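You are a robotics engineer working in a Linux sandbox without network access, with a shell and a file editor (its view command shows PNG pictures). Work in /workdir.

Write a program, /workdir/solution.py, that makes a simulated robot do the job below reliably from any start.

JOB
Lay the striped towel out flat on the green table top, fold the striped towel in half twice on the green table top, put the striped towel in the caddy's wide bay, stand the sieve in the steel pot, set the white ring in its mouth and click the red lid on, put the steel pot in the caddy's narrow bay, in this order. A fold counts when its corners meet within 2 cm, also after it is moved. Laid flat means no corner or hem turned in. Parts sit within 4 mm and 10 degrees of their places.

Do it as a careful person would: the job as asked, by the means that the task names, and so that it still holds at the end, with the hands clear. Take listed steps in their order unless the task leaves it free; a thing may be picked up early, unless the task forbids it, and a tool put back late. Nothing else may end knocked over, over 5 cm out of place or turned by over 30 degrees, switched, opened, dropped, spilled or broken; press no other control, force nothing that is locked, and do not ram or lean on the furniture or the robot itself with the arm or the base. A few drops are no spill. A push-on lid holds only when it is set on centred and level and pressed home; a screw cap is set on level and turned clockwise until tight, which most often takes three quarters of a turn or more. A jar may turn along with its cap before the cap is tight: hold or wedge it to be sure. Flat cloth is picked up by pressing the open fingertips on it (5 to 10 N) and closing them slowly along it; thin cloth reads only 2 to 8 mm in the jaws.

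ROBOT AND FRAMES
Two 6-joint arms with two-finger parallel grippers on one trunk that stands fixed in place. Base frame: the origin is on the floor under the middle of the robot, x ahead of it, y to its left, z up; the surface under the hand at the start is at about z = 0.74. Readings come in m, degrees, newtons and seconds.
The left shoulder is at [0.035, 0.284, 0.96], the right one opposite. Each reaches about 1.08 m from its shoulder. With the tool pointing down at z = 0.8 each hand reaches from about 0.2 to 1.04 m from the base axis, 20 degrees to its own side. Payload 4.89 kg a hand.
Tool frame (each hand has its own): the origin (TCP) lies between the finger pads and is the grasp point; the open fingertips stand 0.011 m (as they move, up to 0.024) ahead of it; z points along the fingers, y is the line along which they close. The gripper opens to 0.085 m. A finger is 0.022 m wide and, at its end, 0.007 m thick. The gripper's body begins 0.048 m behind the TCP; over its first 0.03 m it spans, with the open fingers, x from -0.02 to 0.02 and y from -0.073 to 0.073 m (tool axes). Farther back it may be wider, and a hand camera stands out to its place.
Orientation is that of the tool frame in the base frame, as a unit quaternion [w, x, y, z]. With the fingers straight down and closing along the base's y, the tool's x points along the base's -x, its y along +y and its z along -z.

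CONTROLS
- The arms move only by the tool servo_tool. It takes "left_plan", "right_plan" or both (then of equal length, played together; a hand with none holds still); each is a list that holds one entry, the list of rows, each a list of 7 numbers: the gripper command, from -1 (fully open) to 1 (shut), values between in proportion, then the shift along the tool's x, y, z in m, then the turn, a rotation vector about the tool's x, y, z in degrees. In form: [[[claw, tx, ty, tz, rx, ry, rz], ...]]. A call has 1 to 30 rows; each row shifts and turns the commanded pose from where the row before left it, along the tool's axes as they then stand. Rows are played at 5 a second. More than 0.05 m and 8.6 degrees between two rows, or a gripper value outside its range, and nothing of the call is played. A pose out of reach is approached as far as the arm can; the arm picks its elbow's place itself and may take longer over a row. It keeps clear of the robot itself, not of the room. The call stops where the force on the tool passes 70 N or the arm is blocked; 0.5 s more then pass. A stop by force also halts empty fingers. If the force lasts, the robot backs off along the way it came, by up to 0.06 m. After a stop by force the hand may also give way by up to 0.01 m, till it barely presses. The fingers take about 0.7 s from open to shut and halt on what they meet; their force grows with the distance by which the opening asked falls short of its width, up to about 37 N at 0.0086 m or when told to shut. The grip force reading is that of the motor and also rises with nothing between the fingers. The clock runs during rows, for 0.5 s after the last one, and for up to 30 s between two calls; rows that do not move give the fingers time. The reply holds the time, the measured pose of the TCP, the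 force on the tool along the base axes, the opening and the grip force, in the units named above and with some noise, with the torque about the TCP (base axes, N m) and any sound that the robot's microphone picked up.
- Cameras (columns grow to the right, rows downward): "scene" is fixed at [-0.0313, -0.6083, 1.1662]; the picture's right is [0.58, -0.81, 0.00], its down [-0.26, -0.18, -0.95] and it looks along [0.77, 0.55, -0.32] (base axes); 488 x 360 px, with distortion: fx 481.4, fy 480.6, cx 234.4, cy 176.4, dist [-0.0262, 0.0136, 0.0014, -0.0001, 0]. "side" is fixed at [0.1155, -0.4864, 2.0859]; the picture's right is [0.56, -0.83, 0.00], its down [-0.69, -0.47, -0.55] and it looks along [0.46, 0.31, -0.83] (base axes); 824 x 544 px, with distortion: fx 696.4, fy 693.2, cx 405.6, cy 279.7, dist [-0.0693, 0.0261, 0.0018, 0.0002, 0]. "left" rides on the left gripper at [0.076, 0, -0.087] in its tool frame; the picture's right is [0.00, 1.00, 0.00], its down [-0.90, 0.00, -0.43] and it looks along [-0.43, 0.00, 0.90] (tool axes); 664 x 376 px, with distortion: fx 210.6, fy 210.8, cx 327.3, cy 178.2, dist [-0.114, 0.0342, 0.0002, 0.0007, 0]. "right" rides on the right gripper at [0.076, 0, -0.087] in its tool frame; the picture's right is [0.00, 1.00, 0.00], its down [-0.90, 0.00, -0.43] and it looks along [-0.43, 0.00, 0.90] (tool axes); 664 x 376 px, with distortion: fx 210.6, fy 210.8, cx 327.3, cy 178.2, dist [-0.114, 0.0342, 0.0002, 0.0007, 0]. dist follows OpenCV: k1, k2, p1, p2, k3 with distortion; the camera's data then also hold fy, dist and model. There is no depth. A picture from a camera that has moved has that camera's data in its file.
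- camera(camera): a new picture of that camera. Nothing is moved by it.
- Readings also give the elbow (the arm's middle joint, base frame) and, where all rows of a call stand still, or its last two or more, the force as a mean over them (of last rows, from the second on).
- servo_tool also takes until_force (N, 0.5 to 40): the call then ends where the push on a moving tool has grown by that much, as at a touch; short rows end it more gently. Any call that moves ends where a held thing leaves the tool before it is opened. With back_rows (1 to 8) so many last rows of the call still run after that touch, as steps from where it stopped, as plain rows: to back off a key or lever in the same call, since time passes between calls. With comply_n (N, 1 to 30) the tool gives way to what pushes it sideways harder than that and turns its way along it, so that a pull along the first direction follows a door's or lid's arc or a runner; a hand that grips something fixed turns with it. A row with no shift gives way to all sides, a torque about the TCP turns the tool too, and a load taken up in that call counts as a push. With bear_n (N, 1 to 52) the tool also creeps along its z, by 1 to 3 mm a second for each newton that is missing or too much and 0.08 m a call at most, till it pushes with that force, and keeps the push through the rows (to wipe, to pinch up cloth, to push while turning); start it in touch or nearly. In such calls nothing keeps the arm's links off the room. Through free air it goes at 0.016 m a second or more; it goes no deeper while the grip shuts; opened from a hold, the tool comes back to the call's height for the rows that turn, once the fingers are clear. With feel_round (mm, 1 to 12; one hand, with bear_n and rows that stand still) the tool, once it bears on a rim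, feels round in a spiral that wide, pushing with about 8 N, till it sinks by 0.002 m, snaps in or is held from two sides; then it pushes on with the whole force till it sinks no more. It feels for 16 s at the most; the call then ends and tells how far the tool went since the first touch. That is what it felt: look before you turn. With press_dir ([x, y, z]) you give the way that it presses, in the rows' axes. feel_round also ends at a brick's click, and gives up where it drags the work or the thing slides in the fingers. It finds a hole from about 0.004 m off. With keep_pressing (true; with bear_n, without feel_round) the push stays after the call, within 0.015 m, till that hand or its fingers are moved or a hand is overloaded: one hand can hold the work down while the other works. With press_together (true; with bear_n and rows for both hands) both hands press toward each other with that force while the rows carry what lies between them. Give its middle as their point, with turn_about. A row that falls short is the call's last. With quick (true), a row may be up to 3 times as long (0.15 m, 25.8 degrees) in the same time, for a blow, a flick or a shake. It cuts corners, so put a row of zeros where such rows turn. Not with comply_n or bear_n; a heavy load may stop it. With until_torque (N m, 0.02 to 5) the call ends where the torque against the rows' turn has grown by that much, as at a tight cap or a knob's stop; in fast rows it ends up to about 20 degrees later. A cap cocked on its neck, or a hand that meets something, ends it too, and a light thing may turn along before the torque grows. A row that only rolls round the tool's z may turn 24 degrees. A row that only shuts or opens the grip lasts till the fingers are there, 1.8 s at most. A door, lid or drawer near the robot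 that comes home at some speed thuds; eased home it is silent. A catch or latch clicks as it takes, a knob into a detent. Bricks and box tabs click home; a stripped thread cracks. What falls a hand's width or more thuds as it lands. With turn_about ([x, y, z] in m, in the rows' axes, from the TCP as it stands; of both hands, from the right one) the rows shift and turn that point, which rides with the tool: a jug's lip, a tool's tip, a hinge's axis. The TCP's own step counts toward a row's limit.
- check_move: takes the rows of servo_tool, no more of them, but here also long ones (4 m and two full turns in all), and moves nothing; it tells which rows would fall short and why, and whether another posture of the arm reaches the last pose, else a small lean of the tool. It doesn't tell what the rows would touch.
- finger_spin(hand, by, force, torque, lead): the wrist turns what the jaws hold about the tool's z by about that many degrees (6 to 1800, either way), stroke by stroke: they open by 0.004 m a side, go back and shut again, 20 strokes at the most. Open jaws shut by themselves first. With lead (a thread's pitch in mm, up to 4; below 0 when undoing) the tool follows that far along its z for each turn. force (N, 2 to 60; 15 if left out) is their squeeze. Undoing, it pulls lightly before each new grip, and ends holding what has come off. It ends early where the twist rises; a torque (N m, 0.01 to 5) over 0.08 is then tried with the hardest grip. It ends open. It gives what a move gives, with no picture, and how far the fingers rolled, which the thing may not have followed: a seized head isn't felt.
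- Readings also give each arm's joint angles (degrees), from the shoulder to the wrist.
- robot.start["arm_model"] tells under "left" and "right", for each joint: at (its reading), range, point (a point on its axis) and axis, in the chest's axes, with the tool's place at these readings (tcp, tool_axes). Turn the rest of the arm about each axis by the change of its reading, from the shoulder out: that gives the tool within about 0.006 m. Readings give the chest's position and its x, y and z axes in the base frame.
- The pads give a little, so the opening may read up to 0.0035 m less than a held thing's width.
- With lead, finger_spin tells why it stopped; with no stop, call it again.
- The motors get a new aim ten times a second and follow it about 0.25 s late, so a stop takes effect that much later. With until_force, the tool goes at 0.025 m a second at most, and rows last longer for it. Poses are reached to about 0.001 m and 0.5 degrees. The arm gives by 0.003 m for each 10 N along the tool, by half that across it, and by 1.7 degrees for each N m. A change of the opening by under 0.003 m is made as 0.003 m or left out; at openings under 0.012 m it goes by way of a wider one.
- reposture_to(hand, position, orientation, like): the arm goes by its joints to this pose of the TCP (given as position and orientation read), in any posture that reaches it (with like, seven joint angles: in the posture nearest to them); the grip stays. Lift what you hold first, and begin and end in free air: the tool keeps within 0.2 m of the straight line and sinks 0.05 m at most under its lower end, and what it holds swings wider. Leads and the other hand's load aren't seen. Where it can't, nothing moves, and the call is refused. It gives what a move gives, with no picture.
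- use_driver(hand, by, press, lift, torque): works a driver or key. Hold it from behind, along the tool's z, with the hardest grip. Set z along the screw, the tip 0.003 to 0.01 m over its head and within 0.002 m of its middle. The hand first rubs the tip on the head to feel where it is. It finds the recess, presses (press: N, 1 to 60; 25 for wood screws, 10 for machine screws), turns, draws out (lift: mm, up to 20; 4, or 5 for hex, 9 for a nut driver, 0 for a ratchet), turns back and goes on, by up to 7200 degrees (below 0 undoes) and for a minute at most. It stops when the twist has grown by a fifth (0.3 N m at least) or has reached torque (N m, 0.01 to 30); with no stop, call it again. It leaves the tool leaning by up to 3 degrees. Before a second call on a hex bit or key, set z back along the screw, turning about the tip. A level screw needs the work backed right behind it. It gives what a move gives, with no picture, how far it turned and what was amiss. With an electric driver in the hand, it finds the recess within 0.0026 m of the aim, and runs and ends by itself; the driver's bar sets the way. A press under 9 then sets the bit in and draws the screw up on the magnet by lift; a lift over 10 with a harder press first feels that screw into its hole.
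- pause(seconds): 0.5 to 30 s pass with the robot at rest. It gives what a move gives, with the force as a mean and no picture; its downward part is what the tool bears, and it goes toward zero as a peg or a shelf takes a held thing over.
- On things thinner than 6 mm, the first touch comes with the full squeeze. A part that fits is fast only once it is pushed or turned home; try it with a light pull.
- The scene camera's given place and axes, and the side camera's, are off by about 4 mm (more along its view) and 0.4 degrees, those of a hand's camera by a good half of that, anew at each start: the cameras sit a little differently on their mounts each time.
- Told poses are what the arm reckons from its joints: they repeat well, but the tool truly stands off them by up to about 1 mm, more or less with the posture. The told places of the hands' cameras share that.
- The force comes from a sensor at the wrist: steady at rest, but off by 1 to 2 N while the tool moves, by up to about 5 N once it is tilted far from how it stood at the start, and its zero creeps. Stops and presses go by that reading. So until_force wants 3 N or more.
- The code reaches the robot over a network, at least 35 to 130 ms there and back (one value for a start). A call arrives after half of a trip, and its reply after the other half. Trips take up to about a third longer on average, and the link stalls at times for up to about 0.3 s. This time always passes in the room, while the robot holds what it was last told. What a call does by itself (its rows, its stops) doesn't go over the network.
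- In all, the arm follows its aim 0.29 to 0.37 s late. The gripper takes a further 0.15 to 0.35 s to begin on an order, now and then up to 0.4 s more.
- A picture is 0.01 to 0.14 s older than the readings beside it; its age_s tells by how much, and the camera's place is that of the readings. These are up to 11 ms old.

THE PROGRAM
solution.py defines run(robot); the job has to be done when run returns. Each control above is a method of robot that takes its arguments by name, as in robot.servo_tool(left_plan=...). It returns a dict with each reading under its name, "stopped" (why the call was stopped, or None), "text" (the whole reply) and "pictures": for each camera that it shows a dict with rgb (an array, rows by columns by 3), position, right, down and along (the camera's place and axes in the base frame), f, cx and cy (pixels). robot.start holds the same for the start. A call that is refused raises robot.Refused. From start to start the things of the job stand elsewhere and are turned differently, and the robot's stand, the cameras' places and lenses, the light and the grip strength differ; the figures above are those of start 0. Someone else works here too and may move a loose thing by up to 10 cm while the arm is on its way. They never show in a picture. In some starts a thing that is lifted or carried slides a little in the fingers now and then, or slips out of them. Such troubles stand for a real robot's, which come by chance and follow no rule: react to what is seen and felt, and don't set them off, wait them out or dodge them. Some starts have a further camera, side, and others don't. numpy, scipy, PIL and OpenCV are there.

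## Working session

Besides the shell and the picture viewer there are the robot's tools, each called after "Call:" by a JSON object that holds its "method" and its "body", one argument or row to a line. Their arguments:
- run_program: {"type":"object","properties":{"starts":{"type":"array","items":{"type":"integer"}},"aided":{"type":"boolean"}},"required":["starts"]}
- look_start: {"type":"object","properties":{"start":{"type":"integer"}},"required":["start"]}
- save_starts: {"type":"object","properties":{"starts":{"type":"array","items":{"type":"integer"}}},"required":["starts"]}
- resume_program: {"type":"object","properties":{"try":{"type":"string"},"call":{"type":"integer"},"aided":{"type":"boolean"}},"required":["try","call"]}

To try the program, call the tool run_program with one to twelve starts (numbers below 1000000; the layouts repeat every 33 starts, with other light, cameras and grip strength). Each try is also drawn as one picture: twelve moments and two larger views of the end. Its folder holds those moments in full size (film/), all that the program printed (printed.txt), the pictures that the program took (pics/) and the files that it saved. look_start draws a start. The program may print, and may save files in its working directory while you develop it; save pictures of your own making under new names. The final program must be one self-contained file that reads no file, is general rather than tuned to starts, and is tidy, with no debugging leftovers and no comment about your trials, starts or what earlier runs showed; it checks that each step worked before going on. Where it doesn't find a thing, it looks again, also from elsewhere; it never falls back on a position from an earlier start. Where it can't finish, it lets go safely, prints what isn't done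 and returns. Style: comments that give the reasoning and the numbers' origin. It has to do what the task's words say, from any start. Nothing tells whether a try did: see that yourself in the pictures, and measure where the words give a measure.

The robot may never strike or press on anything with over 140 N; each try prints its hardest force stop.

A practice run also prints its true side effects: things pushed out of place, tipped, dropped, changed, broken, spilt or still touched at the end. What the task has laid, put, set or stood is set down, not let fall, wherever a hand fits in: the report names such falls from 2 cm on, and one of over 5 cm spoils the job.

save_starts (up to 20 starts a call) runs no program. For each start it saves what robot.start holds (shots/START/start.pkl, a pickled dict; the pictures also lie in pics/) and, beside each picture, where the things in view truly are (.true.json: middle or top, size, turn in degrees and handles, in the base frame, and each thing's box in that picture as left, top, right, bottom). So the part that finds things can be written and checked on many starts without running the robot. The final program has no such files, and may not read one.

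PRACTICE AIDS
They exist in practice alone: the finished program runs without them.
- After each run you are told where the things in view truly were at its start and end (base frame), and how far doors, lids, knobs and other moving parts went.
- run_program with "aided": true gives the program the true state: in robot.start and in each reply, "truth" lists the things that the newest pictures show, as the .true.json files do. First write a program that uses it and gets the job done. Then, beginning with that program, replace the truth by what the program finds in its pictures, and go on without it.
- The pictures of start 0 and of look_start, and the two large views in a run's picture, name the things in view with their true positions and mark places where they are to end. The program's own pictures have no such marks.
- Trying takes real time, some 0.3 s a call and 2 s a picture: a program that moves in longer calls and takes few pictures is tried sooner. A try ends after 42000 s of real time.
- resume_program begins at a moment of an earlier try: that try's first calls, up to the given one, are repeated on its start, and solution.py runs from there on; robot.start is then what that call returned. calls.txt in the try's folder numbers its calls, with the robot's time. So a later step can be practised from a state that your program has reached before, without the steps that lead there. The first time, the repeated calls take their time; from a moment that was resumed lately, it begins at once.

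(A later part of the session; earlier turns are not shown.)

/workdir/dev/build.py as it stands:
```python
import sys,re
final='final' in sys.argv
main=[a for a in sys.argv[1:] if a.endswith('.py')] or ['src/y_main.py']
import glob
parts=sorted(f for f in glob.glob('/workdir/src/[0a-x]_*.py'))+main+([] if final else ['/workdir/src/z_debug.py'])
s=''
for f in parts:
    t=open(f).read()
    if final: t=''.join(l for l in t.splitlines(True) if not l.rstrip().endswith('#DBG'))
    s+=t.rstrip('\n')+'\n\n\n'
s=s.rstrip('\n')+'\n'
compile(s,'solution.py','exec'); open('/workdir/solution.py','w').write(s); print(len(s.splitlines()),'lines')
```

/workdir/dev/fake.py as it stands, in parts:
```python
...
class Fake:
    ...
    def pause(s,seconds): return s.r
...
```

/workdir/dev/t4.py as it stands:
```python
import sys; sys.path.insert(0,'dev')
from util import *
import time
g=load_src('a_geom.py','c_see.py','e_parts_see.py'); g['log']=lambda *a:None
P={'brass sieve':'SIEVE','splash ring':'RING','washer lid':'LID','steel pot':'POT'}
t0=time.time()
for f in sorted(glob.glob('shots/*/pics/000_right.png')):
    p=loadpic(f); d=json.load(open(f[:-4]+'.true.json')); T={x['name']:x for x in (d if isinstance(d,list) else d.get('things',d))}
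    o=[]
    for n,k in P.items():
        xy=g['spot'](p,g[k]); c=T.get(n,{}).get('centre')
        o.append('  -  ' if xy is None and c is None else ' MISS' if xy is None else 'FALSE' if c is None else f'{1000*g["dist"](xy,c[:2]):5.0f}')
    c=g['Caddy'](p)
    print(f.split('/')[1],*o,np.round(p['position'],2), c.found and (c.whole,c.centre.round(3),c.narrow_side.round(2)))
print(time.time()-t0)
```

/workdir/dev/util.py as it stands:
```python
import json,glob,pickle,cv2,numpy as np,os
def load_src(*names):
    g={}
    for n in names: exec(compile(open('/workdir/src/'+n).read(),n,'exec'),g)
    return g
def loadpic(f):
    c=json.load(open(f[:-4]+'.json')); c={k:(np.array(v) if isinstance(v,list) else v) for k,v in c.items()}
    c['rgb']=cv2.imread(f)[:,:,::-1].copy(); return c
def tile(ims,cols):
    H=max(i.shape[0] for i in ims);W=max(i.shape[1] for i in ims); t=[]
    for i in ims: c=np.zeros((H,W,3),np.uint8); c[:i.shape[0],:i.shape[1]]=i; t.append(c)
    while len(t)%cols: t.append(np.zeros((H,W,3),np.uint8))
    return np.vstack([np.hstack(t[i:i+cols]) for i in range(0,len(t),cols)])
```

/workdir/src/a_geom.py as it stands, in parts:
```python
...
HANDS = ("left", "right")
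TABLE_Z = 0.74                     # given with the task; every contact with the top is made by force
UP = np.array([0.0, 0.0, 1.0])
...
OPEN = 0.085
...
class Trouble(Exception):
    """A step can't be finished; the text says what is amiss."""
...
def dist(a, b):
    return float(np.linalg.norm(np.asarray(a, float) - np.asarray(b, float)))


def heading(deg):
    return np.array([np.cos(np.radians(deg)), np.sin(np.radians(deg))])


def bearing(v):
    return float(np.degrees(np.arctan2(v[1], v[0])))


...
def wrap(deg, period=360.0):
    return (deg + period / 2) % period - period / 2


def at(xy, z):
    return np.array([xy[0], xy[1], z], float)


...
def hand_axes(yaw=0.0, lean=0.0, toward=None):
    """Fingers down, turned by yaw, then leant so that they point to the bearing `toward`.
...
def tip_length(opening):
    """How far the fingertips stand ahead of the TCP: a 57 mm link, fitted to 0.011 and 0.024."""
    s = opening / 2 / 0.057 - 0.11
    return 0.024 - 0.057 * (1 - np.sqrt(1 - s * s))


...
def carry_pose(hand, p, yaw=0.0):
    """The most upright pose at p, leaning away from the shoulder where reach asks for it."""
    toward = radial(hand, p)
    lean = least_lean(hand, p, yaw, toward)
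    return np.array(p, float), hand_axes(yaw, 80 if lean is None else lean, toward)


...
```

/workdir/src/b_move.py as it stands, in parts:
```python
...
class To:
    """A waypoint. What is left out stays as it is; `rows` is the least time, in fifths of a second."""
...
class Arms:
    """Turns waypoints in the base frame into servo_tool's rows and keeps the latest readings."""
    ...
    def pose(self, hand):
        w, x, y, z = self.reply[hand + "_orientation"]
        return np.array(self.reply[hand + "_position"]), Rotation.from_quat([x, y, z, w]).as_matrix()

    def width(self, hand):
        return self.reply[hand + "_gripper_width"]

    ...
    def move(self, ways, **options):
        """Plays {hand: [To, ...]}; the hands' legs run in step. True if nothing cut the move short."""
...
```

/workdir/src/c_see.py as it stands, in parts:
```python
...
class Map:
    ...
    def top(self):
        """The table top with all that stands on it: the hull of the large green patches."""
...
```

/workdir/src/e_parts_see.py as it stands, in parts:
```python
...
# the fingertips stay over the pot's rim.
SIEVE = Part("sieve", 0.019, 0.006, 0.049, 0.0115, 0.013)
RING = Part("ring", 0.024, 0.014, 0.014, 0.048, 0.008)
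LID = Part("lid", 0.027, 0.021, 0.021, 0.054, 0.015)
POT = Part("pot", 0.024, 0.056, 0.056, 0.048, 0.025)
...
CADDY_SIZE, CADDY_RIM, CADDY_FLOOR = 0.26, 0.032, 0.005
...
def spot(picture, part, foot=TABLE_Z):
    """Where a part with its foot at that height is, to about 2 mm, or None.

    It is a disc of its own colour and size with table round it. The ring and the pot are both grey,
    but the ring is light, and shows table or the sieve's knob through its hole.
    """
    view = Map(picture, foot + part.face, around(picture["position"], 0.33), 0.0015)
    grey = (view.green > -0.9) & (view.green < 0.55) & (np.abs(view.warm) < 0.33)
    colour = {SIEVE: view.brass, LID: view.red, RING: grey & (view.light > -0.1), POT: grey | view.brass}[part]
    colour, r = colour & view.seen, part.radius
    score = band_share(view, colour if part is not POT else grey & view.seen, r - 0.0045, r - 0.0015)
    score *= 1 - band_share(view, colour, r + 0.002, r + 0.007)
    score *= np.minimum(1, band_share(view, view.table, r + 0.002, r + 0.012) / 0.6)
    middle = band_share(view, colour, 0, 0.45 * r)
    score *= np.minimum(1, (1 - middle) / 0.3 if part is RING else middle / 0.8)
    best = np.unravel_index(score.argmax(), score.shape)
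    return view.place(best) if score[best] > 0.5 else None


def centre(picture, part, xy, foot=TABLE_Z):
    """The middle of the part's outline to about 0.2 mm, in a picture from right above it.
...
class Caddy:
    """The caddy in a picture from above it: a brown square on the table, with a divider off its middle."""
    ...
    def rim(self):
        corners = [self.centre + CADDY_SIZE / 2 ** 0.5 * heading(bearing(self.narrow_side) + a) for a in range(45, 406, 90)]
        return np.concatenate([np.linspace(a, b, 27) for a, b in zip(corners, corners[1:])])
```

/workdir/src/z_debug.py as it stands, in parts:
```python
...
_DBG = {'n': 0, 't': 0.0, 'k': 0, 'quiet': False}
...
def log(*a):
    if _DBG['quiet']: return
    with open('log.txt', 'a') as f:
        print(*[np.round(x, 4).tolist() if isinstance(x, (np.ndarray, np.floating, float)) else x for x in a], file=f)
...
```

```bash
cd /workdir; python3 - <<'E'
s=open('/workdir/src/e_parts_see.py').read()
s=s.replace("score *= np.minimum(1, (1 - middle) / 0.3 if part is RING else middle / 0.8)","score *= np.minimum(1, (1 - middle) / 0.3 if part is RING else middle / 0.7 if part is SIEVE else middle ** 3)")
open('/workdir/src/e_parts_see.py','w').write(s)
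E
python3 dev/t4.py | awk '$5>20 || $5=="MISS"' | cut -c1-50
cat > src/f_parts.py <<'E'
# ----------------------------------------------------------------------------------------------
# Putting the pot together, with the right hand
# ----------------------------------------------------------------------------------------------

EYE = np.array([0.076, 0.0, -0.087])    # the hand's camera in the tool frame
EYE_HEIGHT = 0.18                       # over what it measures; the held sieve then clears the pot by 3 cm

# Where each part's foot is once it is in place, over the pot's own foot: the sieve on the pot's floor,
# the ring with its skirt in the mouth, the lid over the ring.
SEAT = {SIEVE: 0.003, RING: 0.052, LID: 0.048}


class PotJob:
    def __init__(self, arms):
        self.arms = arms
        self.bias = np.zeros(2)         # the camera's error, along the tool's x and y
        self.seen_at = {}
        self.caddy = None
        self.top = POT                  # the uppermost part of the pot as far as it is built
        self.picture = None

    def go(self, *way, **options):
        return self.arms.move({"right": list(way)}, **options)

    def yaw(self):
        return 90 + wrap(bearing(self.arms.aim["right"][1][:, 1]) - 180)

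    def foot(self, part):
        return TABLE_Z + (SEAT.get(part, 0) if part is self.top else 0)

    # ---- looking

    def look_down(self, xy, z, yaw):
        """A picture with the camera right over xy at height z."""
        p, axes = carry_pose("right", at(xy, z) - hand_axes(yaw) @ EYE, yaw)
        now = self.arms.aim["right"][0]
        rise = [To(at(now, min(p[2], TABLE_Z + 0.14)))] if now[2] < min(p[2], TABLE_Z + 0.14) - 0.01 else []
        self.go(*rise, To(p, axes), To(), quick=self.arms.width("right") > 0.06)
        self.picture = self.arms.picture("right")
        return self.picture

    def find_caddy(self, yaw=180):
        """The caddy, seen from over its middle. With the camera on the far side, the arm reaches there."""
        guesses = [self.caddy] + [Caddy(self.arms.robot.start["pictures"][h]) for h in HANDS[::-1] if not self.caddy]
        places = [c.centre for c in guesses if c and c.found] + [(0.85, y) for y in (-0.25, 0.0)]
        for xy in places:
            for z in (1.08, 1.13):
                caddy = Caddy(self.look_down(xy, z, yaw))
                if not caddy.found:
                    break
                self.caddy = caddy
                if caddy.whole and dist(caddy.centre, self.picture["position"][:2]) < 0.11:
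                    return caddy
                xy = caddy.centre
        raise Trouble("the caddy wasn't found")

    def locate(self, part):
        """The part's middle, measured from right above it; it is searched for if it isn't where it was."""
        foot, yaw = self.foot(part), np.clip(self.yaw(), -90, 90)
        lookouts = [(0.68, -0.22), (0.7, -0.02), (0.66, -0.35), (0.8, -0.2), (0.78, 0.15)]
        xy = self.seen_at.get(part)
        for _ in range(12):
            if xy is not None:
                picture = self.look_down(xy, foot + part.face + EYE_HEIGHT, yaw)
            elif lookouts:
                picture = self.look_down(lookouts.pop(0), TABLE_Z + 0.32, 0)
            else:
                break
            close, xy = xy is not None, spot(picture, part, foot)
            if close and xy is not None and dist(xy, picture["position"][:2]) < 0.012:
                self.seen_at[part] = centre(picture, part, xy, foot) - hand_axes(yaw)[:2, :2] @ self.bias
                dbg_part(part, self.seen_at[part])  #DBG
                return self.seen_at[part]
            if not close:
                for other in (SIEVE, RING, LID, POT):
                    self.seen_at[other] = spot(picture, other, self.foot(other))
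        raise Trouble(f"the {part.name} wasn't found standing on the table")

    def calibrate(self):
        """The camera sits some 2 mm off its stated place. That error turns with the hand, so half the
        difference between two opposite looks at the pot gives it."""
        for _ in range(3):
            places = []
            for yaw in (-90, 90):
                self.go(To(axes=hand_axes(yaw * 0.1)), To(axes=hand_axes(yaw)), quick=True)
                places.append(self.locate(POT))
            if dist(*places) < 0.016:
                self.bias = hand_axes(90)[:2, :2].T @ (places[1] - places[0]) / 2
                self.seen_at[POT] = np.mean(places, 0)
                log('bias', self.bias)  #DBG
                return
        raise Trouble("the pot didn't stay where it was seen")

    def clear_yaw(self, part, xy):
        """The closing line that keeps the fingers' links (6.5 cm to each side) clear of the neighbours."""
        things = [(p, 0) for p in self.caddy.rim()]
        for other in (SIEVE, RING, LID, POT):
            place = spot(self.picture, other, self.foot(other))
            if place is not None and dist(place, xy) > 0.03:
                things.append((place, other.radius))

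        def room(yaw):
            line = xy + np.outer(np.linspace(-0.055, 0.055, 12), heading(yaw + 90))
            gap = min(np.linalg.norm(line - p, axis=1).min() - r for p, r in things)
            return min(gap, 0.035) - 2e-5 * abs(yaw - self.yaw())

        return max(range(-90, 91, 10), key=room)

    # ---- handling

    def grip_height(self, part, foot):
        return foot + part.height - part.bite + tip_length(part.width)

    def holds(self, part):
        """The pads give, so the opening reads up to 3.5 mm under the width."""
        return -0.005 < self.arms.width("right") - part.width < 0.002

    def release(self, part):
        # Inside the pot's 43 mm mouth the fingers have room to open by 6 mm.
        self.go(To(opening=part.width + (0.006 if part is SIEVE else 0.012)), To(rows=2))
        self.go(To(at(self.arms.aim["right"][0], max(self.arms.aim["right"][0][2] + 0.03, TABLE_Z + 0.11)), rows=3))

    def pick(self, part):
        xy = self.locate(part)
        axes, z = hand_axes(self.clear_yaw(part, xy)), self.grip_height(part, self.foot(part))
        self.go(To(at(xy, max(z + 0.06, TABLE_Z + 0.11)), axes, part.width + 0.016), To(at(xy, z + part.bite + 0.006)))
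        if self.go(To(at(xy, z)), until_force=4):
            self.go(To(opening=part.width + 0.003), To(opening=0), To(rows=2))
            if self.holds(part):
                return True
        self.release(part)
        return False

    def set_on(self, part):
        """Lowers the held part onto the pot; True if it has gone down to its seat."""
        xy = self.locate(self.top)
        if not self.holds(part):
            return False
        z = self.grip_height(part, TABLE_Z + SEAT[part])
        above = self.grip_height(part, self.foot(self.top) + self.top.height + 0.005)
        self.go(To(at(xy, above + 0.015)), To(at(xy, above), rows=2), To())
        self.go(To(at(xy, z - 0.004)), until_force=4)
        log('gap', part.name, self.arms.pose("right")[0][2] - z)  #DBG
        return True
E
cat >> src/z_debug.py <<'E'
_PN = {'sieve': 'brass sieve', 'ring': 'splash ring', 'lid': 'washer lid', 'pot': 'steel pot'}
def dbg_part(part, xy):
    t = _DBG.get('truth', {}).get(_PN[part.name])
    if t: log('   PART', part.name, 'err mm', np.round(1000*(xy - t['centre'][:2]), 1))
def dbg_parts(arms):
    if 'truth' not in arms.robot.start: return
    arms.picture('right')
    for k, n in _PN.items():
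        t = _DBG['truth'].get(n)
        if t: log('   TRUE', k, t['centre'], t['tilt'], t['foot_top_z'])
E
cat > dev/p2.py <<'E'
def run(robot):
    _DBG['notowel']=True
    arms=Arms(robot); job=PotJob(arms)
    try:
        job.go(To(axes=hand_axes(90)),quick=True)
        job.find_caddy()
        job.go(To(axes=hand_axes(90)),quick=True)
        job.calibrate()
        for part in (SIEVE,RING,LID):
            for k in range(3):
                if job.pick(part) and job.set_on(part): break
                job.go(To(opening=OPEN))
            else: return
            arms.pause()
            z0=job.grip_height(part,TABLE_Z+SEAT[part])
            for n in ((6,) if part is not LID else (8,20,35,50)):
                job.go(To(rows=5),bear_n=n); log('bear',part.name,n,arms.pose('right')[0][2]-z0)
            job.go(To(arms.pose('right')[0]+[0,0,0.0003*n-0.001]))
            job.release(part)
            if part is not SIEVE: job.seen_at[part]=job.seen_at[job.top]; job.top=part
            job.locate(job.top); dbg_parts(arms)
        if job.pick(LID):
            job.go(To(arms.aim['right'][0]+0.045*UP)); arms.pause()
            c=job.find_caddy()
            z=job.grip_height(LID,TABLE_Z+SEAT[LID]+CADDY_FLOOR)
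            yaw=job.yaw()
            job.go(To(at(c.narrow_bay,z+0.05),hand_axes(yaw)),To(at(c.narrow_bay,z+0.008)))
            job.go(To(at(c.narrow_bay,z-0.005)),until_force=4)
            job.release(LID); dbg_parts(arms)
    except Trouble as e: log('TROUBLE',e)
E
python3 dev/build.py dev/p2.py; python3 dev/fake.py 0 runs/006_start0/pics/002_right.png; tail -5 /tmp/fake/log.txt | cut -c1-200
```

```text
12     7     5     9  MISS [ 0.46 -0.28  1.09] (np
13     5     6     9  MISS [ 0.49 -0.33  1.1 ] (np
19     1     3     5  MISS [ 0.48 -0.33  1.17] (np
25     2     3     6  MISS [ 0.46 -0.31  1.09] (np
26     5     3     8  MISS [ 0.48 -0.23  1.11] (np
27     6     4     5  MISS [ 0.48 -0.34  1.16] (np
28     4     3     5  MISS [ 0.53 -0.3   1.1 ] (np
4     8     5     7  MISS [ 0.45 -0.27  1.17] (np.
8     3     2     4  MISS [ 0.44 -0.22  1.15] (np.
1100 lines
[12] t=8.7 +1.3 4 rows {'quick': True} | r [0.7062, -0.2319, 1.043] e=[0.0, 0.0, 0.0] F=[0.0, 0.0, 0.0] w=0.085
[13] cam right
caddy 0.1503
caddy [0.7822, -0.2319] [0.9345, -0.356] [0.0, 0.0, 0.0, 0.021700000390410423]
TROUBLE the caddy wasn't found
```

```bash
cd /workdir; python3 - <<'E'
s=open('src/f_parts.py').read()
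s=s.replace("""        self.go(*rise, To(p, axes), To(), quick=self.arms.width("right") > 0.06)
""","""        # A half turn is split, so that the wrist winds the way that it later unwinds.
        half = [To(axes=hand_axes((yaw + self.yaw()) / 2))] if abs(yaw - self.yaw()) > 150 else []
        self.go(*rise, *half, To(p, axes), To(), quick=not self.load)
""")
s=s.replace("""        self.picture = None
""","""        self.picture = self.load = None
""")
s=s.replace("return 90 + wrap(bearing(self.arms.aim[\"right\"][1][:, 1]) - 180)","return 45 + wrap(bearing(self.arms.aim[\"right\"][1][:, 1]) - 135)")
s=s.replace("def locate(self, part):","def locate(self, part, yaw=None):")
s=s.replace("foot, yaw = self.foot(part), np.clip(self.yaw(), -90, 90)","foot, yaw = self.foot(part), np.clip(self.yaw(), -90, 90) if yaw is None else yaw")
s=s.replace("""            places = []
            for yaw in (-90, 90):
                self.go(To(axes=hand_axes(yaw * 0.1)), To(axes=hand_axes(yaw)), quick=True)
                places.append(self.locate(POT))
""","""            places = [self.locate(POT, yaw) for yaw in (-90, 90)]
""")
s=s.replace("""            if self.holds(part):
                return True
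""","""            if self.holds(part):
                self.load = part
                return True
""")
s=s.replace("""    def release(self, part):
""","""    def release(self, part):
        self.load = None
""")
open('src/f_parts.py','w').write(s)
s=open('dev/p2.py').read()
s=s.replace("        job.go(To(axes=hand_axes(90)),quick=True)\n","").replace("c=job.find_caddy()","c=job.caddy; dbg_parts(arms)").replace("job.go(To(opening=OPEN))","job.go(To(opening=OPEN)); job.load=None")
open('dev/p2.py','w').write(s)
E
python3 dev/build.py dev/p2.py; python3 dev/fake.py 0 shots/0/pics/000_right.png; tail -5 /tmp/fake/log.txt | cut -c1-200
```

```text
1099 lines
[11] t=8.0 +1.3 4 rows {'quick': True} | r [0.821, -0.251, 1.043] e=[0.0, 0.0, 0.0] F=[0.0, 0.0, 0.0] w=0.085
[12] cam right
caddy 0.01
caddy [0.897, -0.251] [-0.0, -1.0] [0.032499998807907104, 0.07010000199079514, 0.47769999504089355, 0.07339999824762344]
TROUBLE the caddy wasn't found
```

Call:
{"method": "run_program", "body": {
  "starts": [0,1,2,18],
  "aided": true
}}

```text
start 0: the program ran to its end; ended at 10 s after 12 calls; force stops 0; side effects: none; picture: runs/007_start0/film.png
truly, at the start (base frame, m): striped towel middle [0.906, 0.158, 0.758], its own corners [[0.771, 0.143, 0.773], [0.868, 0.166, 0.741], [1.013, 0.236, 0.741], [0.919, 0.059, 0.741]], 25% lying open; green table top top [0.875, 0.15, 0.74], turned -90.0 degrees; caddy's wide bay top [0.905, -0.213, 0.745], turned -90.0 degrees; steel pot middle [0.669, -0.248, 0.768], turned -95.0 degrees; brass sieve middle [0.625, -0.123, 0.764], turned 88.0 degrees; splash ring middle [0.701, -0.12, 0.747], turned -79.0 degrees; washer lid middle [0.679, -0.325, 0.75], turned 166.0 degrees; caddy's narrow bay top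 [0.905, -0.34, 0.745], turned -90.0 degrees; wooden caddy middle [0.905, -0.25, 0.756], turned -90.0 degrees
truly, at the end (base frame, m): striped towel middle [0.906, 0.158, 0.758], its own corners [[0.771, 0.143, 0.773], [0.868, 0.166, 0.741], [1.013, 0.236, 0.741], [0.919, 0.059, 0.741]], 25% lying open; green table top top [0.875, 0.15, 0.74], turned -90.0 degrees; caddy's wide bay top [0.905, -0.213, 0.745], turned -90.0 degrees; steel pot middle [0.669, -0.248, 0.768], turned -95.0 degrees; brass sieve middle [0.625, -0.123, 0.764], turned 88.0 degrees; splash ring middle [0.701, -0.12, 0.747], turned -79.0 degrees; washer lid middle [0.679, -0.325, 0.75], turned 166.0 degrees; caddy's narrow bay top [0.905, -0.34, 0.745], turned -90.0 degrees; wooden caddy middle [0.905, -0.25, 0.756], turned -90.0 degrees

start 1: the program ran to its end; ended at 15 s after 16 calls; force stops 0; side effects: none; picture: runs/007_start1/film.png
truly, at the start (base frame, m): striped towel middle [0.885, 0.292, 0.76], its own corners [[0.782, 0.235, 0.761], [0.839, 0.297, 0.741], [0.993, 0.381, 0.741], [0.931, 0.208, 0.741]], 22% lying open; green table top top [0.875, 0.2, 0.74], turned -90.0 degrees; caddy's wide bay top [0.905, -0.163, 0.745], turned -90.0 degrees; steel pot middle [0.725, -0.175, 0.768], turned 165.0 degrees; brass sieve middle [0.653, -0.161, 0.764], turned 76.0 degrees; splash ring middle [0.721, -0.248, 0.747], turned -175.0 degrees; washer lid middle [0.679, -0.323, 0.75], turned 89.0 degrees; caddy's narrow bay top [0.905, -0.29, 0.745], turned -90.0 degrees; wooden caddy middle [0.905, -0.2, 0.756], turned -90.0 degrees
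truly, at the end (base frame, m): striped towel middle [0.885, 0.292, 0.76], its own corners [[0.782, 0.235, 0.761], [0.839, 0.297, 0.741], [0.993, 0.381, 0.741], [0.931, 0.208, 0.741]], 22% lying open; green table top top [0.875, 0.2, 0.74], turned -90.0 degrees; caddy's wide bay top [0.905, -0.163, 0.745], turned -90.0 degrees; steel pot middle [0.725, -0.175, 0.768], turned 165.0 degrees; brass sieve middle [0.653, -0.161, 0.764], turned 76.0 degrees; splash ring middle [0.721, -0.248, 0.747], turned -175.0 degrees; washer lid middle [0.679, -0.323, 0.75], turned 89.0 degrees; caddy's narrow bay top [0.905, -0.29, 0.745], turned -90.0 degrees; wooden caddy middle [0.905, -0.2, 0.756], turned -90.0 degrees

start 2: the program ran to its end; ended at 13 s after 16 calls; force stops 0; side effects: none; picture: runs/007_start2/film.png
truly, at the start (base frame, m): striped towel middle [0.968, 0.261, 0.76], its own corners [[0.838, 0.206, 0.758], [0.927, 0.228, 0.741], [1.053, 0.365, 0.741], [1.004, 0.356, 0.741]], 20% lying open; green table top top [0.875, 0.2, 0.74], turned -90.0 degrees; caddy's wide bay top [0.905, -0.163, 0.745], turned -90.0 degrees; steel pot middle [0.718, -0.111, 0.768], turned -159.0 degrees; brass sieve middle [0.667, -0.247, 0.764], turned 60.0 degrees; splash ring middle [0.624, -0.069, 0.747], turned -14.0 degrees; washer lid middle [0.669, -0.331, 0.75], turned 28.0 degrees; caddy's narrow bay top [0.905, -0.29, 0.745], turned -90.0 degrees; wooden caddy middle [0.905, -0.2, 0.756], turned -90.0 degrees
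truly, at the end (base frame, m): striped towel middle [0.968, 0.261, 0.76], its own corners [[0.838, 0.206, 0.758], [0.927, 0.228, 0.741], [1.053, 0.365, 0.741], [1.004, 0.356, 0.741]], 20% lying open; green table top top [0.875, 0.2, 0.74], turned -90.0 degrees; caddy's wide bay top [0.905, -0.163, 0.745], turned -90.0 degrees; steel pot middle [0.718, -0.111, 0.768], turned -159.0 degrees; brass sieve middle [0.667, -0.247, 0.764], turned 60.0 degrees; splash ring middle [0.624, -0.069, 0.747], turned -14.0 degrees; washer lid middle [0.669, -0.331, 0.75], turned 28.0 degrees; caddy's narrow bay top [0.905, -0.29, 0.745], turned -90.0 degrees; wooden caddy middle [0.905, -0.2, 0.756], turned -90.0 degrees

start 18: the program ran to its end; ended at 11 s after 12 calls; force stops 0; side effects: none; picture: runs/007_start18/film.png
truly, at the start (base frame, m): striped towel middle [0.898, 0.148, 0.761], its own corners [[0.793, 0.101, 0.756], [0.859, 0.155, 0.741], [0.994, 0.243, 0.741], [0.903, 0.234, 0.741]], 21% lying open; green table top top [0.925, 0.15, 0.74], turned -90.0 degrees; caddy's wide bay top [0.955, -0.213, 0.745], turned -90.0 degrees; steel pot middle [0.766, -0.176, 0.768], turned -94.0 degrees; brass sieve middle [0.723, -0.299, 0.764], turned -86.0 degrees; splash ring middle [0.698, -0.17, 0.747], turned 175.0 degrees; washer lid middle [0.721, -0.372, 0.75], turned -142.0 degrees; caddy's narrow bay top [0.955, -0.34, 0.745], turned -90.0 degrees
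truly, at the end (base frame, m): striped towel middle [0.898, 0.148, 0.761], its own corners [[0.793, 0.101, 0.756], [0.859, 0.155, 0.741], [0.994, 0.243, 0.741], [0.903, 0.234, 0.741]], 21% lying open; green table top top [0.925, 0.15, 0.74], turned -90.0 degrees; caddy's wide bay top [0.955, -0.213, 0.745], turned -90.0 degrees; steel pot middle [0.766, -0.176, 0.768], turned -94.0 degrees; brass sieve middle [0.723, -0.299, 0.764], turned -86.0 degrees; splash ring middle [0.698, -0.17, 0.747], turned 175.0 degrees; washer lid middle [0.721, -0.372, 0.75], turned -142.0 degrees; caddy's narrow bay top [0.955, -0.34, 0.745], turned -90.0 degrees; wooden caddy middle [0.955, -0.25, 0.756], turned -90.0 degrees
```

```bash
cd /workdir; cut -c1-200 runs/007_start0/log.txt | head -12; python3 - <<'E'
import sys; sys.path.insert(0,'dev')
from util import *
g=load_src('a_geom.py','c_see.py')
ims=[]
for s in (0,1,18):
  for f in sorted(glob.glob(f'runs/007_start{s}/pics/*right.png'))[1:3]:
    p=loadpic(f); m=g['Map'](p,0.772,(0.55,1.15,-0.5,0.05),0.002); im=m.rgb[:,:,::-1].copy(); im[~m.seen]//=3; im[~m.top()]//=2; ims.append(im)
cv2.imwrite('dev/m.png',tile(ims,6))
E
```

```text
caddy 0.01
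caddy [0.897, -0.251] [-0.0, -1.0] [0.032499998807907104, 0.07010000199079514, 0.47769999504089355, 0.07339999824762344]
caddy 1
[1] t=3.0 +3.0 11 rows {'quick': True} | r [0.8193, -0.2501, 0.9937] e=[-1.7, 0.9, 0.7] F=[-0.5, -0.1, 0.2] w=0.0851
[2] cam right
caddy 0.048
caddy [0.886, -0.249] [-0.0, -1.0] [0.06729999929666519, 0.02239999920129776, 0.10480000078678131, 0.7516000270843506]
[3] t=4.5 +1.5 2 rows {'quick': True} | r [0.8079, -0.248, 1.0434] e=[-2.1, 1.0, 0.4] F=[-0.7, 0.2, -0.3] w=0.0851
[4] cam right
caddy 0.044
caddy [0.888, -0.249] [-0.0, -1.0] [0.013399999588727951, 0.08590000122785568, 0.6797000169754028, 0.0869000032544136]
[5] t=5.8 +1.3 2 rows {'quick': True} | r [0.7714, -0.2483, 0.9936] e=[-2.6, 1.7, 0.6] F=[-0.1, 0.1, -0.5] w=0.0851
```

View /workdir/dev/m.png

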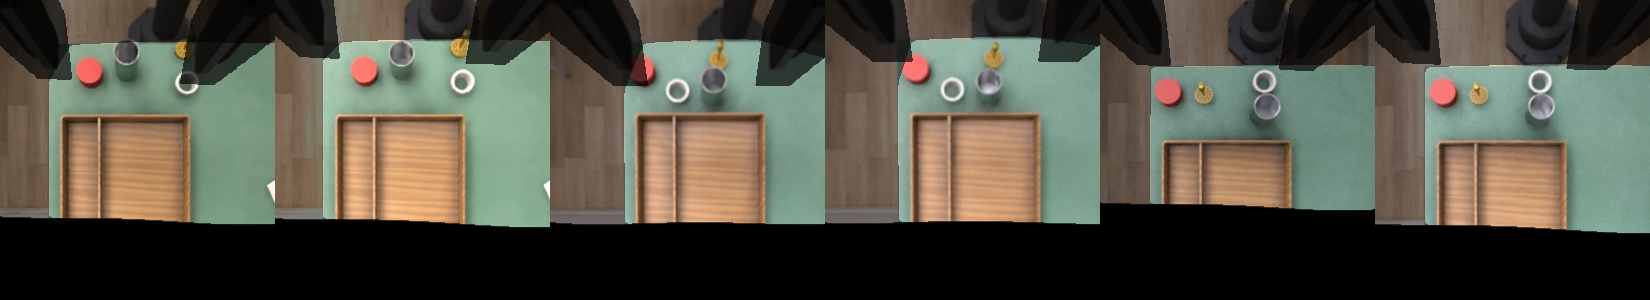

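```bash
cd /workdir; python3 - <<'E'
s=open('src/f_parts.py').read()
s=s.replace('''    def find_caddy(self, yaw=180):
        """The caddy, seen from over its middle. With the camera on the far side, the arm reaches there."""''','''    def find_caddy(self):
        """The caddy, seen from just inside its near wall: from there its outline is its rim alone."""''')
s=s.replace("caddy = Caddy(self.look_down(xy, z, yaw))","caddy = Caddy(self.look_down(np.array(xy) - [0.1, 0], z, 0))")
s=s.replace("for z in (1.08, 1.13):","for z in (1.12, 1.15):").replace("[:2]) < 0.11:","[:2]) < 0.18:")
open('src/f_parts.py','w').write(s)
E
python3 dev/build.py dev/p2.py
```

```text
1099 lines
```

Call:
{"method": "run_program", "body": {
  "starts": [0,1,18],
  "aided": true
}}

```text
start 0: the program ran to its end; ended at 49 s after 36 calls; force stops 0; side effects: washer sieve is still touched; washer pot is still touched; picture: runs/008_start0/film.png
truly, at the start (base frame, m): striped towel middle [0.906, 0.158, 0.758], its own corners [[0.771, 0.143, 0.773], [0.868, 0.166, 0.741], [1.013, 0.236, 0.741], [0.919, 0.059, 0.741]], 25% lying open; green table top top [0.875, 0.15, 0.74], turned -90.0 degrees; caddy's wide bay top [0.905, -0.213, 0.745], turned -90.0 degrees; steel pot middle [0.669, -0.248, 0.768], turned -95.0 degrees; brass sieve middle [0.625, -0.123, 0.764], turned 88.0 degrees; splash ring middle [0.701, -0.12, 0.747], turned -79.0 degrees; washer lid middle [0.679, -0.325, 0.75], turned 166.0 degrees; caddy's narrow bay top [0.905, -0.34, 0.745], turned -90.0 degrees; wooden caddy middle [0.905, -0.25, 0.756], turned -90.0 degrees
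truly, at the end (base frame, m): striped towel middle [0.906, 0.158, 0.758], its own corners [[0.771, 0.143, 0.773], [0.868, 0.166, 0.741], [1.013, 0.236, 0.741], [0.919, 0.059, 0.741]], 25% lying open; green table top top [0.875, 0.15, 0.74], turned -90.0 degrees; caddy's wide bay top [0.905, -0.213, 0.745], turned -90.0 degrees; steel pot middle [0.869, 0.158, 0.94], turned -134.0 degrees; brass sieve middle [0.868, 0.158, 0.941], turned 49.0 degrees; splash ring middle [0.701, -0.12, 0.747], turned -79.0 degrees; washer lid middle [0.679, -0.325, 0.75], turned 166.0 degrees; caddy's narrow bay top [0.905, -0.34, 0.745], turned -90.0 degrees; folded yellow t-shirt middle [0.808, 0.548, 0.77], turned -89.0 degrees

start 1: the program ran to its end; ended at 49 s after 34 calls; force stops 0; side effects: washer sieve is still touched; washer pot is still touched; picture: runs/008_start1/film.png
truly, at the start (base frame, m): striped towel middle [0.885, 0.292, 0.76], its own corners [[0.782, 0.235, 0.761], [0.839, 0.297, 0.741], [0.993, 0.381, 0.741], [0.931, 0.208, 0.741]], 22% lying open; green table top top [0.875, 0.2, 0.74], turned -90.0 degrees; caddy's wide bay top [0.905, -0.163, 0.745], turned -90.0 degrees; steel pot middle [0.725, -0.175, 0.768], turned 165.0 degrees; brass sieve middle [0.653, -0.161, 0.764], turned 76.0 degrees; splash ring middle [0.721, -0.248, 0.747], turned -175.0 degrees; washer lid middle [0.679, -0.323, 0.75], turned 89.0 degrees; caddy's narrow bay top [0.905, -0.29, 0.745], turned -90.0 degrees; wooden caddy middle [0.905, -0.2, 0.756], turned -90.0 degrees
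truly, at the end (base frame, m): striped towel middle [0.885, 0.292, 0.76], its own corners [[0.782, 0.235, 0.761], [0.839, 0.297, 0.741], [0.993, 0.381, 0.741], [0.931, 0.208, 0.741]], 22% lying open; green table top top [0.875, 0.2, 0.74], turned -90.0 degrees; caddy's wide bay top [0.905, -0.163, 0.745], turned -90.0 degrees; steel pot middle [0.869, 0.159, 0.938], turned 143.0 degrees; brass sieve middle [0.868, 0.159, 0.939], turned 58.0 degrees; splash ring middle [0.721, -0.248, 0.747], turned -175.0 degrees; washer lid middle [0.679, -0.323, 0.75], turned 89.0 degrees; caddy's narrow bay top [0.905, -0.29, 0.745], turned -90.0 degrees; wooden caddy middle [0.905, -0.2, 0.756], turned -90.0 degrees

start 18: the program ran to its end; ended at 56 s after 38 calls; force stops 0; side effects: washer sieve is still touched; washer pot is still touched; picture: runs/008_start18/film.png
truly, at the start (base frame, m): striped towel middle [0.898, 0.148, 0.761], its own corners [[0.793, 0.101, 0.756], [0.859, 0.155, 0.741], [0.994, 0.243, 0.741], [0.903, 0.234, 0.741]], 21% lying open; green table top top [0.925, 0.15, 0.74], turned -90.0 degrees; caddy's wide bay top [0.955, -0.213, 0.745], turned -90.0 degrees; steel pot middle [0.766, -0.176, 0.768], turned -94.0 degrees; brass sieve middle [0.723, -0.299, 0.764], turned -86.0 degrees; splash ring middle [0.698, -0.17, 0.747], turned 175.0 degrees; washer lid middle [0.721, -0.372, 0.75], turned -142.0 degrees; caddy's narrow bay top [0.955, -0.34, 0.745], turned -90.0 degrees
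truly, at the end (base frame, m): striped towel middle [0.898, 0.148, 0.761], its own corners [[0.793, 0.101, 0.756], [0.859, 0.155, 0.741], [0.994, 0.243, 0.741], [0.903, 0.234, 0.741]], 21% lying open; green table top top [0.925, 0.15, 0.74], turned -90.0 degrees; caddy's wide bay top [0.955, -0.213, 0.745], turned -90.0 degrees; steel pot middle [0.869, 0.16, 0.939], turned 173.0 degrees; brass sieve middle [0.869, 0.159, 0.939], turned -179.0 degrees; splash ring middle [0.698, -0.17, 0.747], turned 175.0 degrees; washer lid middle [0.721, -0.372, 0.75], turned -142.0 degrees; caddy's narrow bay top [0.955, -0.34, 0.745], turned -90.0 degrees; folded yellow t-shirt middle [0.858, 0.548, 0.77], turned -89.0 degrees
```

```bash
cd /workdir; grep -v "cam right" runs/008_start0/log.txt | sed 's/ e=\[[^]]*\]//' | cut -c1-230
```

```text
caddy 0.01
caddy [0.897, -0.251] [-0.0, -1.0] [0.032499998807907104, 0.07010000199079514, 0.47769999504089355, 0.07339999824762344]
caddy 1
[1] t=1.8 +1.8 4 rows {'quick': True} | r [0.8732, -0.251, 1.0333] F=[-0.7, 0.3, -0.3] w=0.0851
caddy 0.002
caddy [0.903, -0.251] [-0.0, -1.0] [0.0885000005364418, 0.012400000356137753, 0.07020000368356705, 0.7124000191688538]
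[3] t=3.3 +1.5 3 rows {'quick': True} | r [0.756, -0.2198, 0.9731] F=[-0.6, -0.4, -0.3] w=0.0851
[5] t=5.7 +2.4 6 rows {'quick': True} | r [0.6668, -0.3251, 0.8892] F=[-0.2, 0.4, -0.6] w=0.0851
centre pot [0.669, -0.2454] 0.0242 0.9889 0.0001
   PART pot err mm [0.0, 2.6]
[7] t=8.8 +3.1 11 rows {'quick': True} | r [0.669, -0.1688, 0.8892] F=[-0.7, -0.5, -0.7] w=0.0851
centre pot [0.6693, -0.2514] 0.0243 1.0 0.0001
   PART pot err mm [0.3, -3.4]
bias [0.003, -0.0001]
[9] t=10.4 +1.6 3 rows {'quick': True} | r [0.6219, -0.0483, 0.8394] F=[-0.3, 0.0, -0.6] w=0.0851
centre sieve [0.626, -0.1276] 0.0198 0.8667 0.0001
   PART sieve err mm [0.9, -1.6]
[11] t=13.1 +2.7 8 rows  | r [0.6261, -0.1244, 0.8198] F=[-0.5, 0.1, 0.5] w=0.0274
[12] t=14.6 +1.5 1 rows {'until_force': 4} | r [0.626, -0.1244, 0.7998] F=[-0.5, -0.1, 0.0] w=0.0274
[13] t=16.7 +2.1 4 rows  | r [0.626, -0.1244, 0.7999] F=[-0.6, -0.1, 0.1] w=0.0122
[14] t=18.5 +1.8 6 rows {'quick': False} | r [0.7275, -0.2, 0.8889] F=[-0.8, -0.2, -0.7] w=0.0122
centre pot [0.6669, -0.2509] 0.0242 0.9889 0.0001
   PART pot err mm [0.1, -0.9]
[16] t=20.4 +1.9 5 rows  | r [0.6689, -0.2486, 0.8609] F=[-0.8, 0.0, -0.3] w=0.0122
[17] t=23.7 +3.3 2 rows {'until_force': 4} | r [0.6688, -0.2486, 0.8035] F=[-0.8, 0.4, -0.3] w=0.0122 !! stopped in row 2 (right hand): the force on the tool changed by as much as was asked; the commanded pose now lies on the row'
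gap sieve 0.0005
[18] t=24.7 +1.0 pause | l [0.5252, 0.1964, 1.0238] F=[0.0, -0.4, -0.2] w=0.0851 | r [0.6689, -0.2486, 0.8035] e=[0.1, 0.0, 0.0] F=[-0.8, 0.3, -0.3] w=0.0122
[19] t=26.4 +1.7 5 rows {'bear_n': 6} | r [0.6693, -0.2487, 0.8035] F=[-2.4, 0.0, 5.2] w=0.0122
bear sieve 6 0.0005
[20] t=27.3 +0.9 1 rows  | r [0.6693, -0.2487, 0.8035] F=[-1.1, -0.2, -0.2] w=0.0122
[21] t=33.3 +6.0 3 rows  | r [0.6693, -0.2487, 0.8036] F=[-0.7, 0.3, 0.0] w=0.0137
[22] t=34.6 +1.3 3 rows  | r [0.6686, -0.2489, 0.8488] F=[0.0, 0.3, -2.0] w=0.0137
[23] t=35.9 +1.3 3 rows {'quick': True} | r [0.727, -0.1999, 0.8878] F=[-0.5, 0.2, -1.9] w=0.0137
[25] t=37.3 +1.4 3 rows {'quick': True} | r [0.7554, -0.2203, 0.9722] F=[-0.4, -0.3, -1.9] w=0.0137
[27] t=40.6 +3.3 6 rows {'quick': True} | r [0.8596, 0.1369, 0.8884] F=[-0.8, -0.8, -3.1] w=0.0137
[29] t=42.4 +1.8 4 rows {'quick': True} | r [0.7758, -0.0196, 0.9723] F=[-0.5, -0.1, -1.5] w=0.0137
[31] t=44.7 +2.3 5 rows {'quick': True} | r [0.7357, -0.3499, 0.9727] F=[0.0, -0.1, -1.7] w=0.0137
[33] t=46.9 +2.2 4 rows {'quick': True} | r [0.8758, -0.1997, 0.9729] F=[0.0, 0.2, -1.4] w=0.0137
[35] t=49.1 +2.2 5 rows {'quick': True} | r [0.8556, 0.1502, 0.9725] F=[-1.4, -0.8, -3.6] w=0.0137
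TROUBLE the pot wasn't found standing on the table
```

```bash
cd /workdir; python3 - <<'E'
s=open('dev/p2.py').read()
s=s.replace("        for part in (SIEVE,RING,LID):","""        if abs(robot.start['left_position'][0]-0.5253)<1e-3:
            xy=job.seen_at[POT]
            for d in (0.003,0.006,0.009,0.012,0.015):
                job.go(To(at(xy,0.84),opening=0.008),To(at(xy,0.796-d+0.024),rows=3),To(),To(opening=0.03))
                log('depth',d,arms.width('right'))
                job.go(To(opening=0.008))
            job.go(To(at(xy,0.88)))
        for part in (SIEVE,RING,LID):""")
open('dev/p2.py','w').write(s)
s=open('src/f_parts.py').read()
s=s.replace("""        self.go(To(opening=part.width + (0.006 if part is SIEVE else 0.012)), To(rows=2))
""","""        self.go(To(opening=part.width + (0.004 if part is SIEVE else 0.012)))
""")
open('src/f_parts.py','w').write(s)
s=open('src/e_parts_see.py').read()
s=s.replace('0.049, 0.0115, 0.013)','0.049, 0.012, 0.007)')
open('src/e_parts_see.py','w').write(s)
E
python3 dev/build.py dev/p2.py
```

```text
1106 lines
```

Call:
{"method": "run_program", "body": {
  "starts": [0,18],
  "aided": true
}}

```text
start 0: the program ran to its end; ended at 65 s after 49 calls; force stops 1, the hardest at 70 N; side effects: washer sieve is still touched; washer pot is still touched; picture: runs/009_start0/film.png
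truly, at the start (base frame, m): striped towel middle [0.906, 0.158, 0.758], its own corners [[0.771, 0.143, 0.773], [0.868, 0.166, 0.741], [1.013, 0.236, 0.741], [0.919, 0.059, 0.741]], 25% lying open; green table top top [0.875, 0.15, 0.74], turned -90.0 degrees; caddy's wide bay top [0.905, -0.213, 0.745], turned -90.0 degrees; steel pot middle [0.669, -0.248, 0.768], turned -95.0 degrees; brass sieve middle [0.625, -0.123, 0.764], turned 88.0 degrees; splash ring middle [0.701, -0.12, 0.747], turned -79.0 degrees; washer lid middle [0.679, -0.325, 0.75], turned 166.0 degrees; caddy's narrow bay top [0.905, -0.34, 0.745], turned -90.0 degrees; wooden caddy middle [0.905, -0.25, 0.756], turned -90.0 degrees
truly, at the end (base frame, m): striped towel middle [0.906, 0.158, 0.758], its own corners [[0.771, 0.143, 0.773], [0.868, 0.166, 0.741], [1.013, 0.236, 0.741], [0.919, 0.059, 0.741]], 25% lying open; green table top top [0.875, 0.15, 0.74], turned -90.0 degrees; caddy's wide bay top [0.905, -0.213, 0.745], turned -90.0 degrees; steel pot middle [0.871, 0.16, 0.935], turned -124.0 degrees; brass sieve middle [0.871, 0.159, 0.935], turned 60.0 degrees; splash ring middle [0.701, -0.12, 0.747], turned -79.0 degrees; washer lid middle [0.679, -0.325, 0.75], turned 166.0 degrees; caddy's narrow bay top [0.905, -0.34, 0.745], turned -90.0 degrees; folded yellow t-shirt middle [0.808, 0.548, 0.77], turned -89.0 degrees

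start 18: the program ran to its end; ended at 52 s after 38 calls; force stops 0; side effects: washer sieve is still touched; washer pot is still touched; picture: runs/009_start18/film.png
truly, at the start (base frame, m): striped towel middle [0.898, 0.148, 0.761], its own corners [[0.793, 0.101, 0.756], [0.859, 0.155, 0.741], [0.994, 0.243, 0.741], [0.903, 0.234, 0.741]], 21% lying open; green table top top [0.925, 0.15, 0.74], turned -90.0 degrees; caddy's wide bay top [0.955, -0.213, 0.745], turned -90.0 degrees; steel pot middle [0.766, -0.176, 0.768], turned -94.0 degrees; brass sieve middle [0.723, -0.299, 0.764], turned -86.0 degrees; splash ring middle [0.698, -0.17, 0.747], turned 175.0 degrees; washer lid middle [0.721, -0.372, 0.75], turned -142.0 degrees; caddy's narrow bay top [0.955, -0.34, 0.745], turned -90.0 degrees
truly, at the end (base frame, m): striped towel middle [0.898, 0.148, 0.761], its own corners [[0.793, 0.101, 0.756], [0.859, 0.155, 0.741], [0.994, 0.243, 0.741], [0.903, 0.234, 0.741]], 21% lying open; green table top top [0.925, 0.15, 0.74], turned -90.0 degrees; caddy's wide bay top [0.955, -0.213, 0.745], turned -90.0 degrees; steel pot middle [0.872, 0.16, 0.933], turned 173.0 degrees; brass sieve middle [0.872, 0.16, 0.934], turned -176.0 degrees; splash ring middle [0.698, -0.17, 0.747], turned 175.0 degrees; washer lid middle [0.721, -0.372, 0.75], turned -142.0 degrees; caddy's narrow bay top [0.955, -0.34, 0.745], turned -90.0 degrees; folded yellow t-shirt middle [0.858, 0.548, 0.77], turned -89.0 degrees
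```

```bash
cd /workdir; grep depth runs/009_start0/log.txt;  grep -v "cam right" runs/009_start18/log.txt | sed 's/ e=\[[^]]*\]//; s/| l [^|]*//; s/; the commanded.*//' | cut -c1-230 | tail -n +12
```

```text
depth 0.003 0.0308
depth 0.006 0.0315
depth 0.009 0.0281
depth 0.012 0.0087
depth 0.015 0.0323
centre pot [0.7684, -0.18] 0.0243 1.0 0.0001
   PART pot err mm [2.4, -4.0]
bias [0.0036, -0.0026]
[9] t=11.5 +2.5 3 rows {'quick': True} | r [0.7222, -0.225, 0.8395] F=[0.2, -0.1, -0.2] w=0.0853
[11] t=14.7 +3.2 7 rows {'quick': True} | r [0.7566, -0.2198, 0.9735] F=[-0.5, -0.7, -0.6] w=0.0853
[13] t=17.1 +2.4 6 rows {'quick': True} | r [0.7233, -0.2263, 0.839] F=[-0.7, -0.5, 0.7] w=0.0853
centre sieve [0.726, -0.3029] 0.0199 1.0 0.0001
   PART sieve err mm [0.4, -0.3]
[15] t=19.1 +2.0 4 rows  | r [0.7238, -0.2992, 0.8196] F=[-0.4, -1.3, 1.1] w=0.0283
[16] t=20.4 +1.3 1 rows {'until_force': 4} | r [0.7237, -0.2991, 0.8058] F=[0.4, -0.2, 0.5] w=0.0283
[17] t=22.5 +2.1 4 rows  | r [0.7237, -0.2991, 0.8058] F=[0.5, -0.3, 0.5] w=0.012
[18] t=24.9 +2.4 8 rows {'quick': False} | r [0.7629, -0.1033, 0.889] F=[-0.3, -1.0, -0.2] w=0.0115
centre pot [0.7683, -0.18] 0.0243 0.9889 0.0001
   PART pot err mm [-0.2, -0.4]
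[20] t=26.8 +1.9 5 rows  | r [0.766, -0.1763, 0.8674] F=[0.1, 0.0, 0.1] w=0.0115
[21] t=30.1 +3.3 2 rows {'until_force': 4} | r [0.766, -0.1761, 0.8108] F=[-0.2, -0.2, 2.0] w=0.0115 !! stopped in row 2 (right hand): the force on the tool changed by as much as was asked
gap sieve 0.0018
[22] t=31.1 +1.0 pause | r [0.766, -0.1761, 0.8108] e=[0.0, 0.0, 0.0] F=[-0.1, -0.3, 1.3] w=0.0115
[23] t=32.9 +1.8 5 rows {'bear_n': 6} | r [0.7661, -0.1761, 0.8108] F=[-1.0, -0.5, 4.7] w=0.0115
bear sieve 6 0.0018
[24] t=33.8 +0.9 1 rows  | r [0.7661, -0.1761, 0.8108] F=[0.0, -0.1, 1.3] w=0.0115
[25] t=35.1 +1.3 1 rows  | r [0.7661, -0.1761, 0.811] F=[-0.1, -0.2, 1.4] w=0.0147
[26] t=36.5 +1.4 3 rows  | r [0.7663, -0.1762, 0.8488] F=[0.0, -0.4, -1.4] w=0.0147
[27] t=38.7 +2.2 3 rows {'quick': True} | r [0.767, -0.1009, 0.8887] F=[-0.2, -0.8, -0.3] w=0.0147
[29] t=41.8 +3.1 6 rows {'quick': True} | r [0.7566, -0.2194, 0.9721] F=[-0.5, -0.4, -0.1] w=0.0147
[31] t=44.7 +2.9 4 rows {'quick': True} | r [0.7765, -0.0202, 0.9723] F=[0.1, -0.8, -0.5] w=0.0151
[33] t=47.0 +2.3 5 rows {'quick': True} | r [0.737, -0.3506, 0.9725] F=[-0.2, -0.8, -1.3] w=0.0151
[35] t=49.0 +2.0 4 rows {'quick': True} | r [0.8772, -0.1998, 0.9715] F=[0.1, -0.7, -1.5] w=0.0151
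[37] t=51.8 +2.8 5 rows {'quick': True} | r [0.857, 0.1496, 0.9723] F=[0.6, -0.1, -0.3] w=0.0151
TROUBLE the pot wasn't found standing on the table
```

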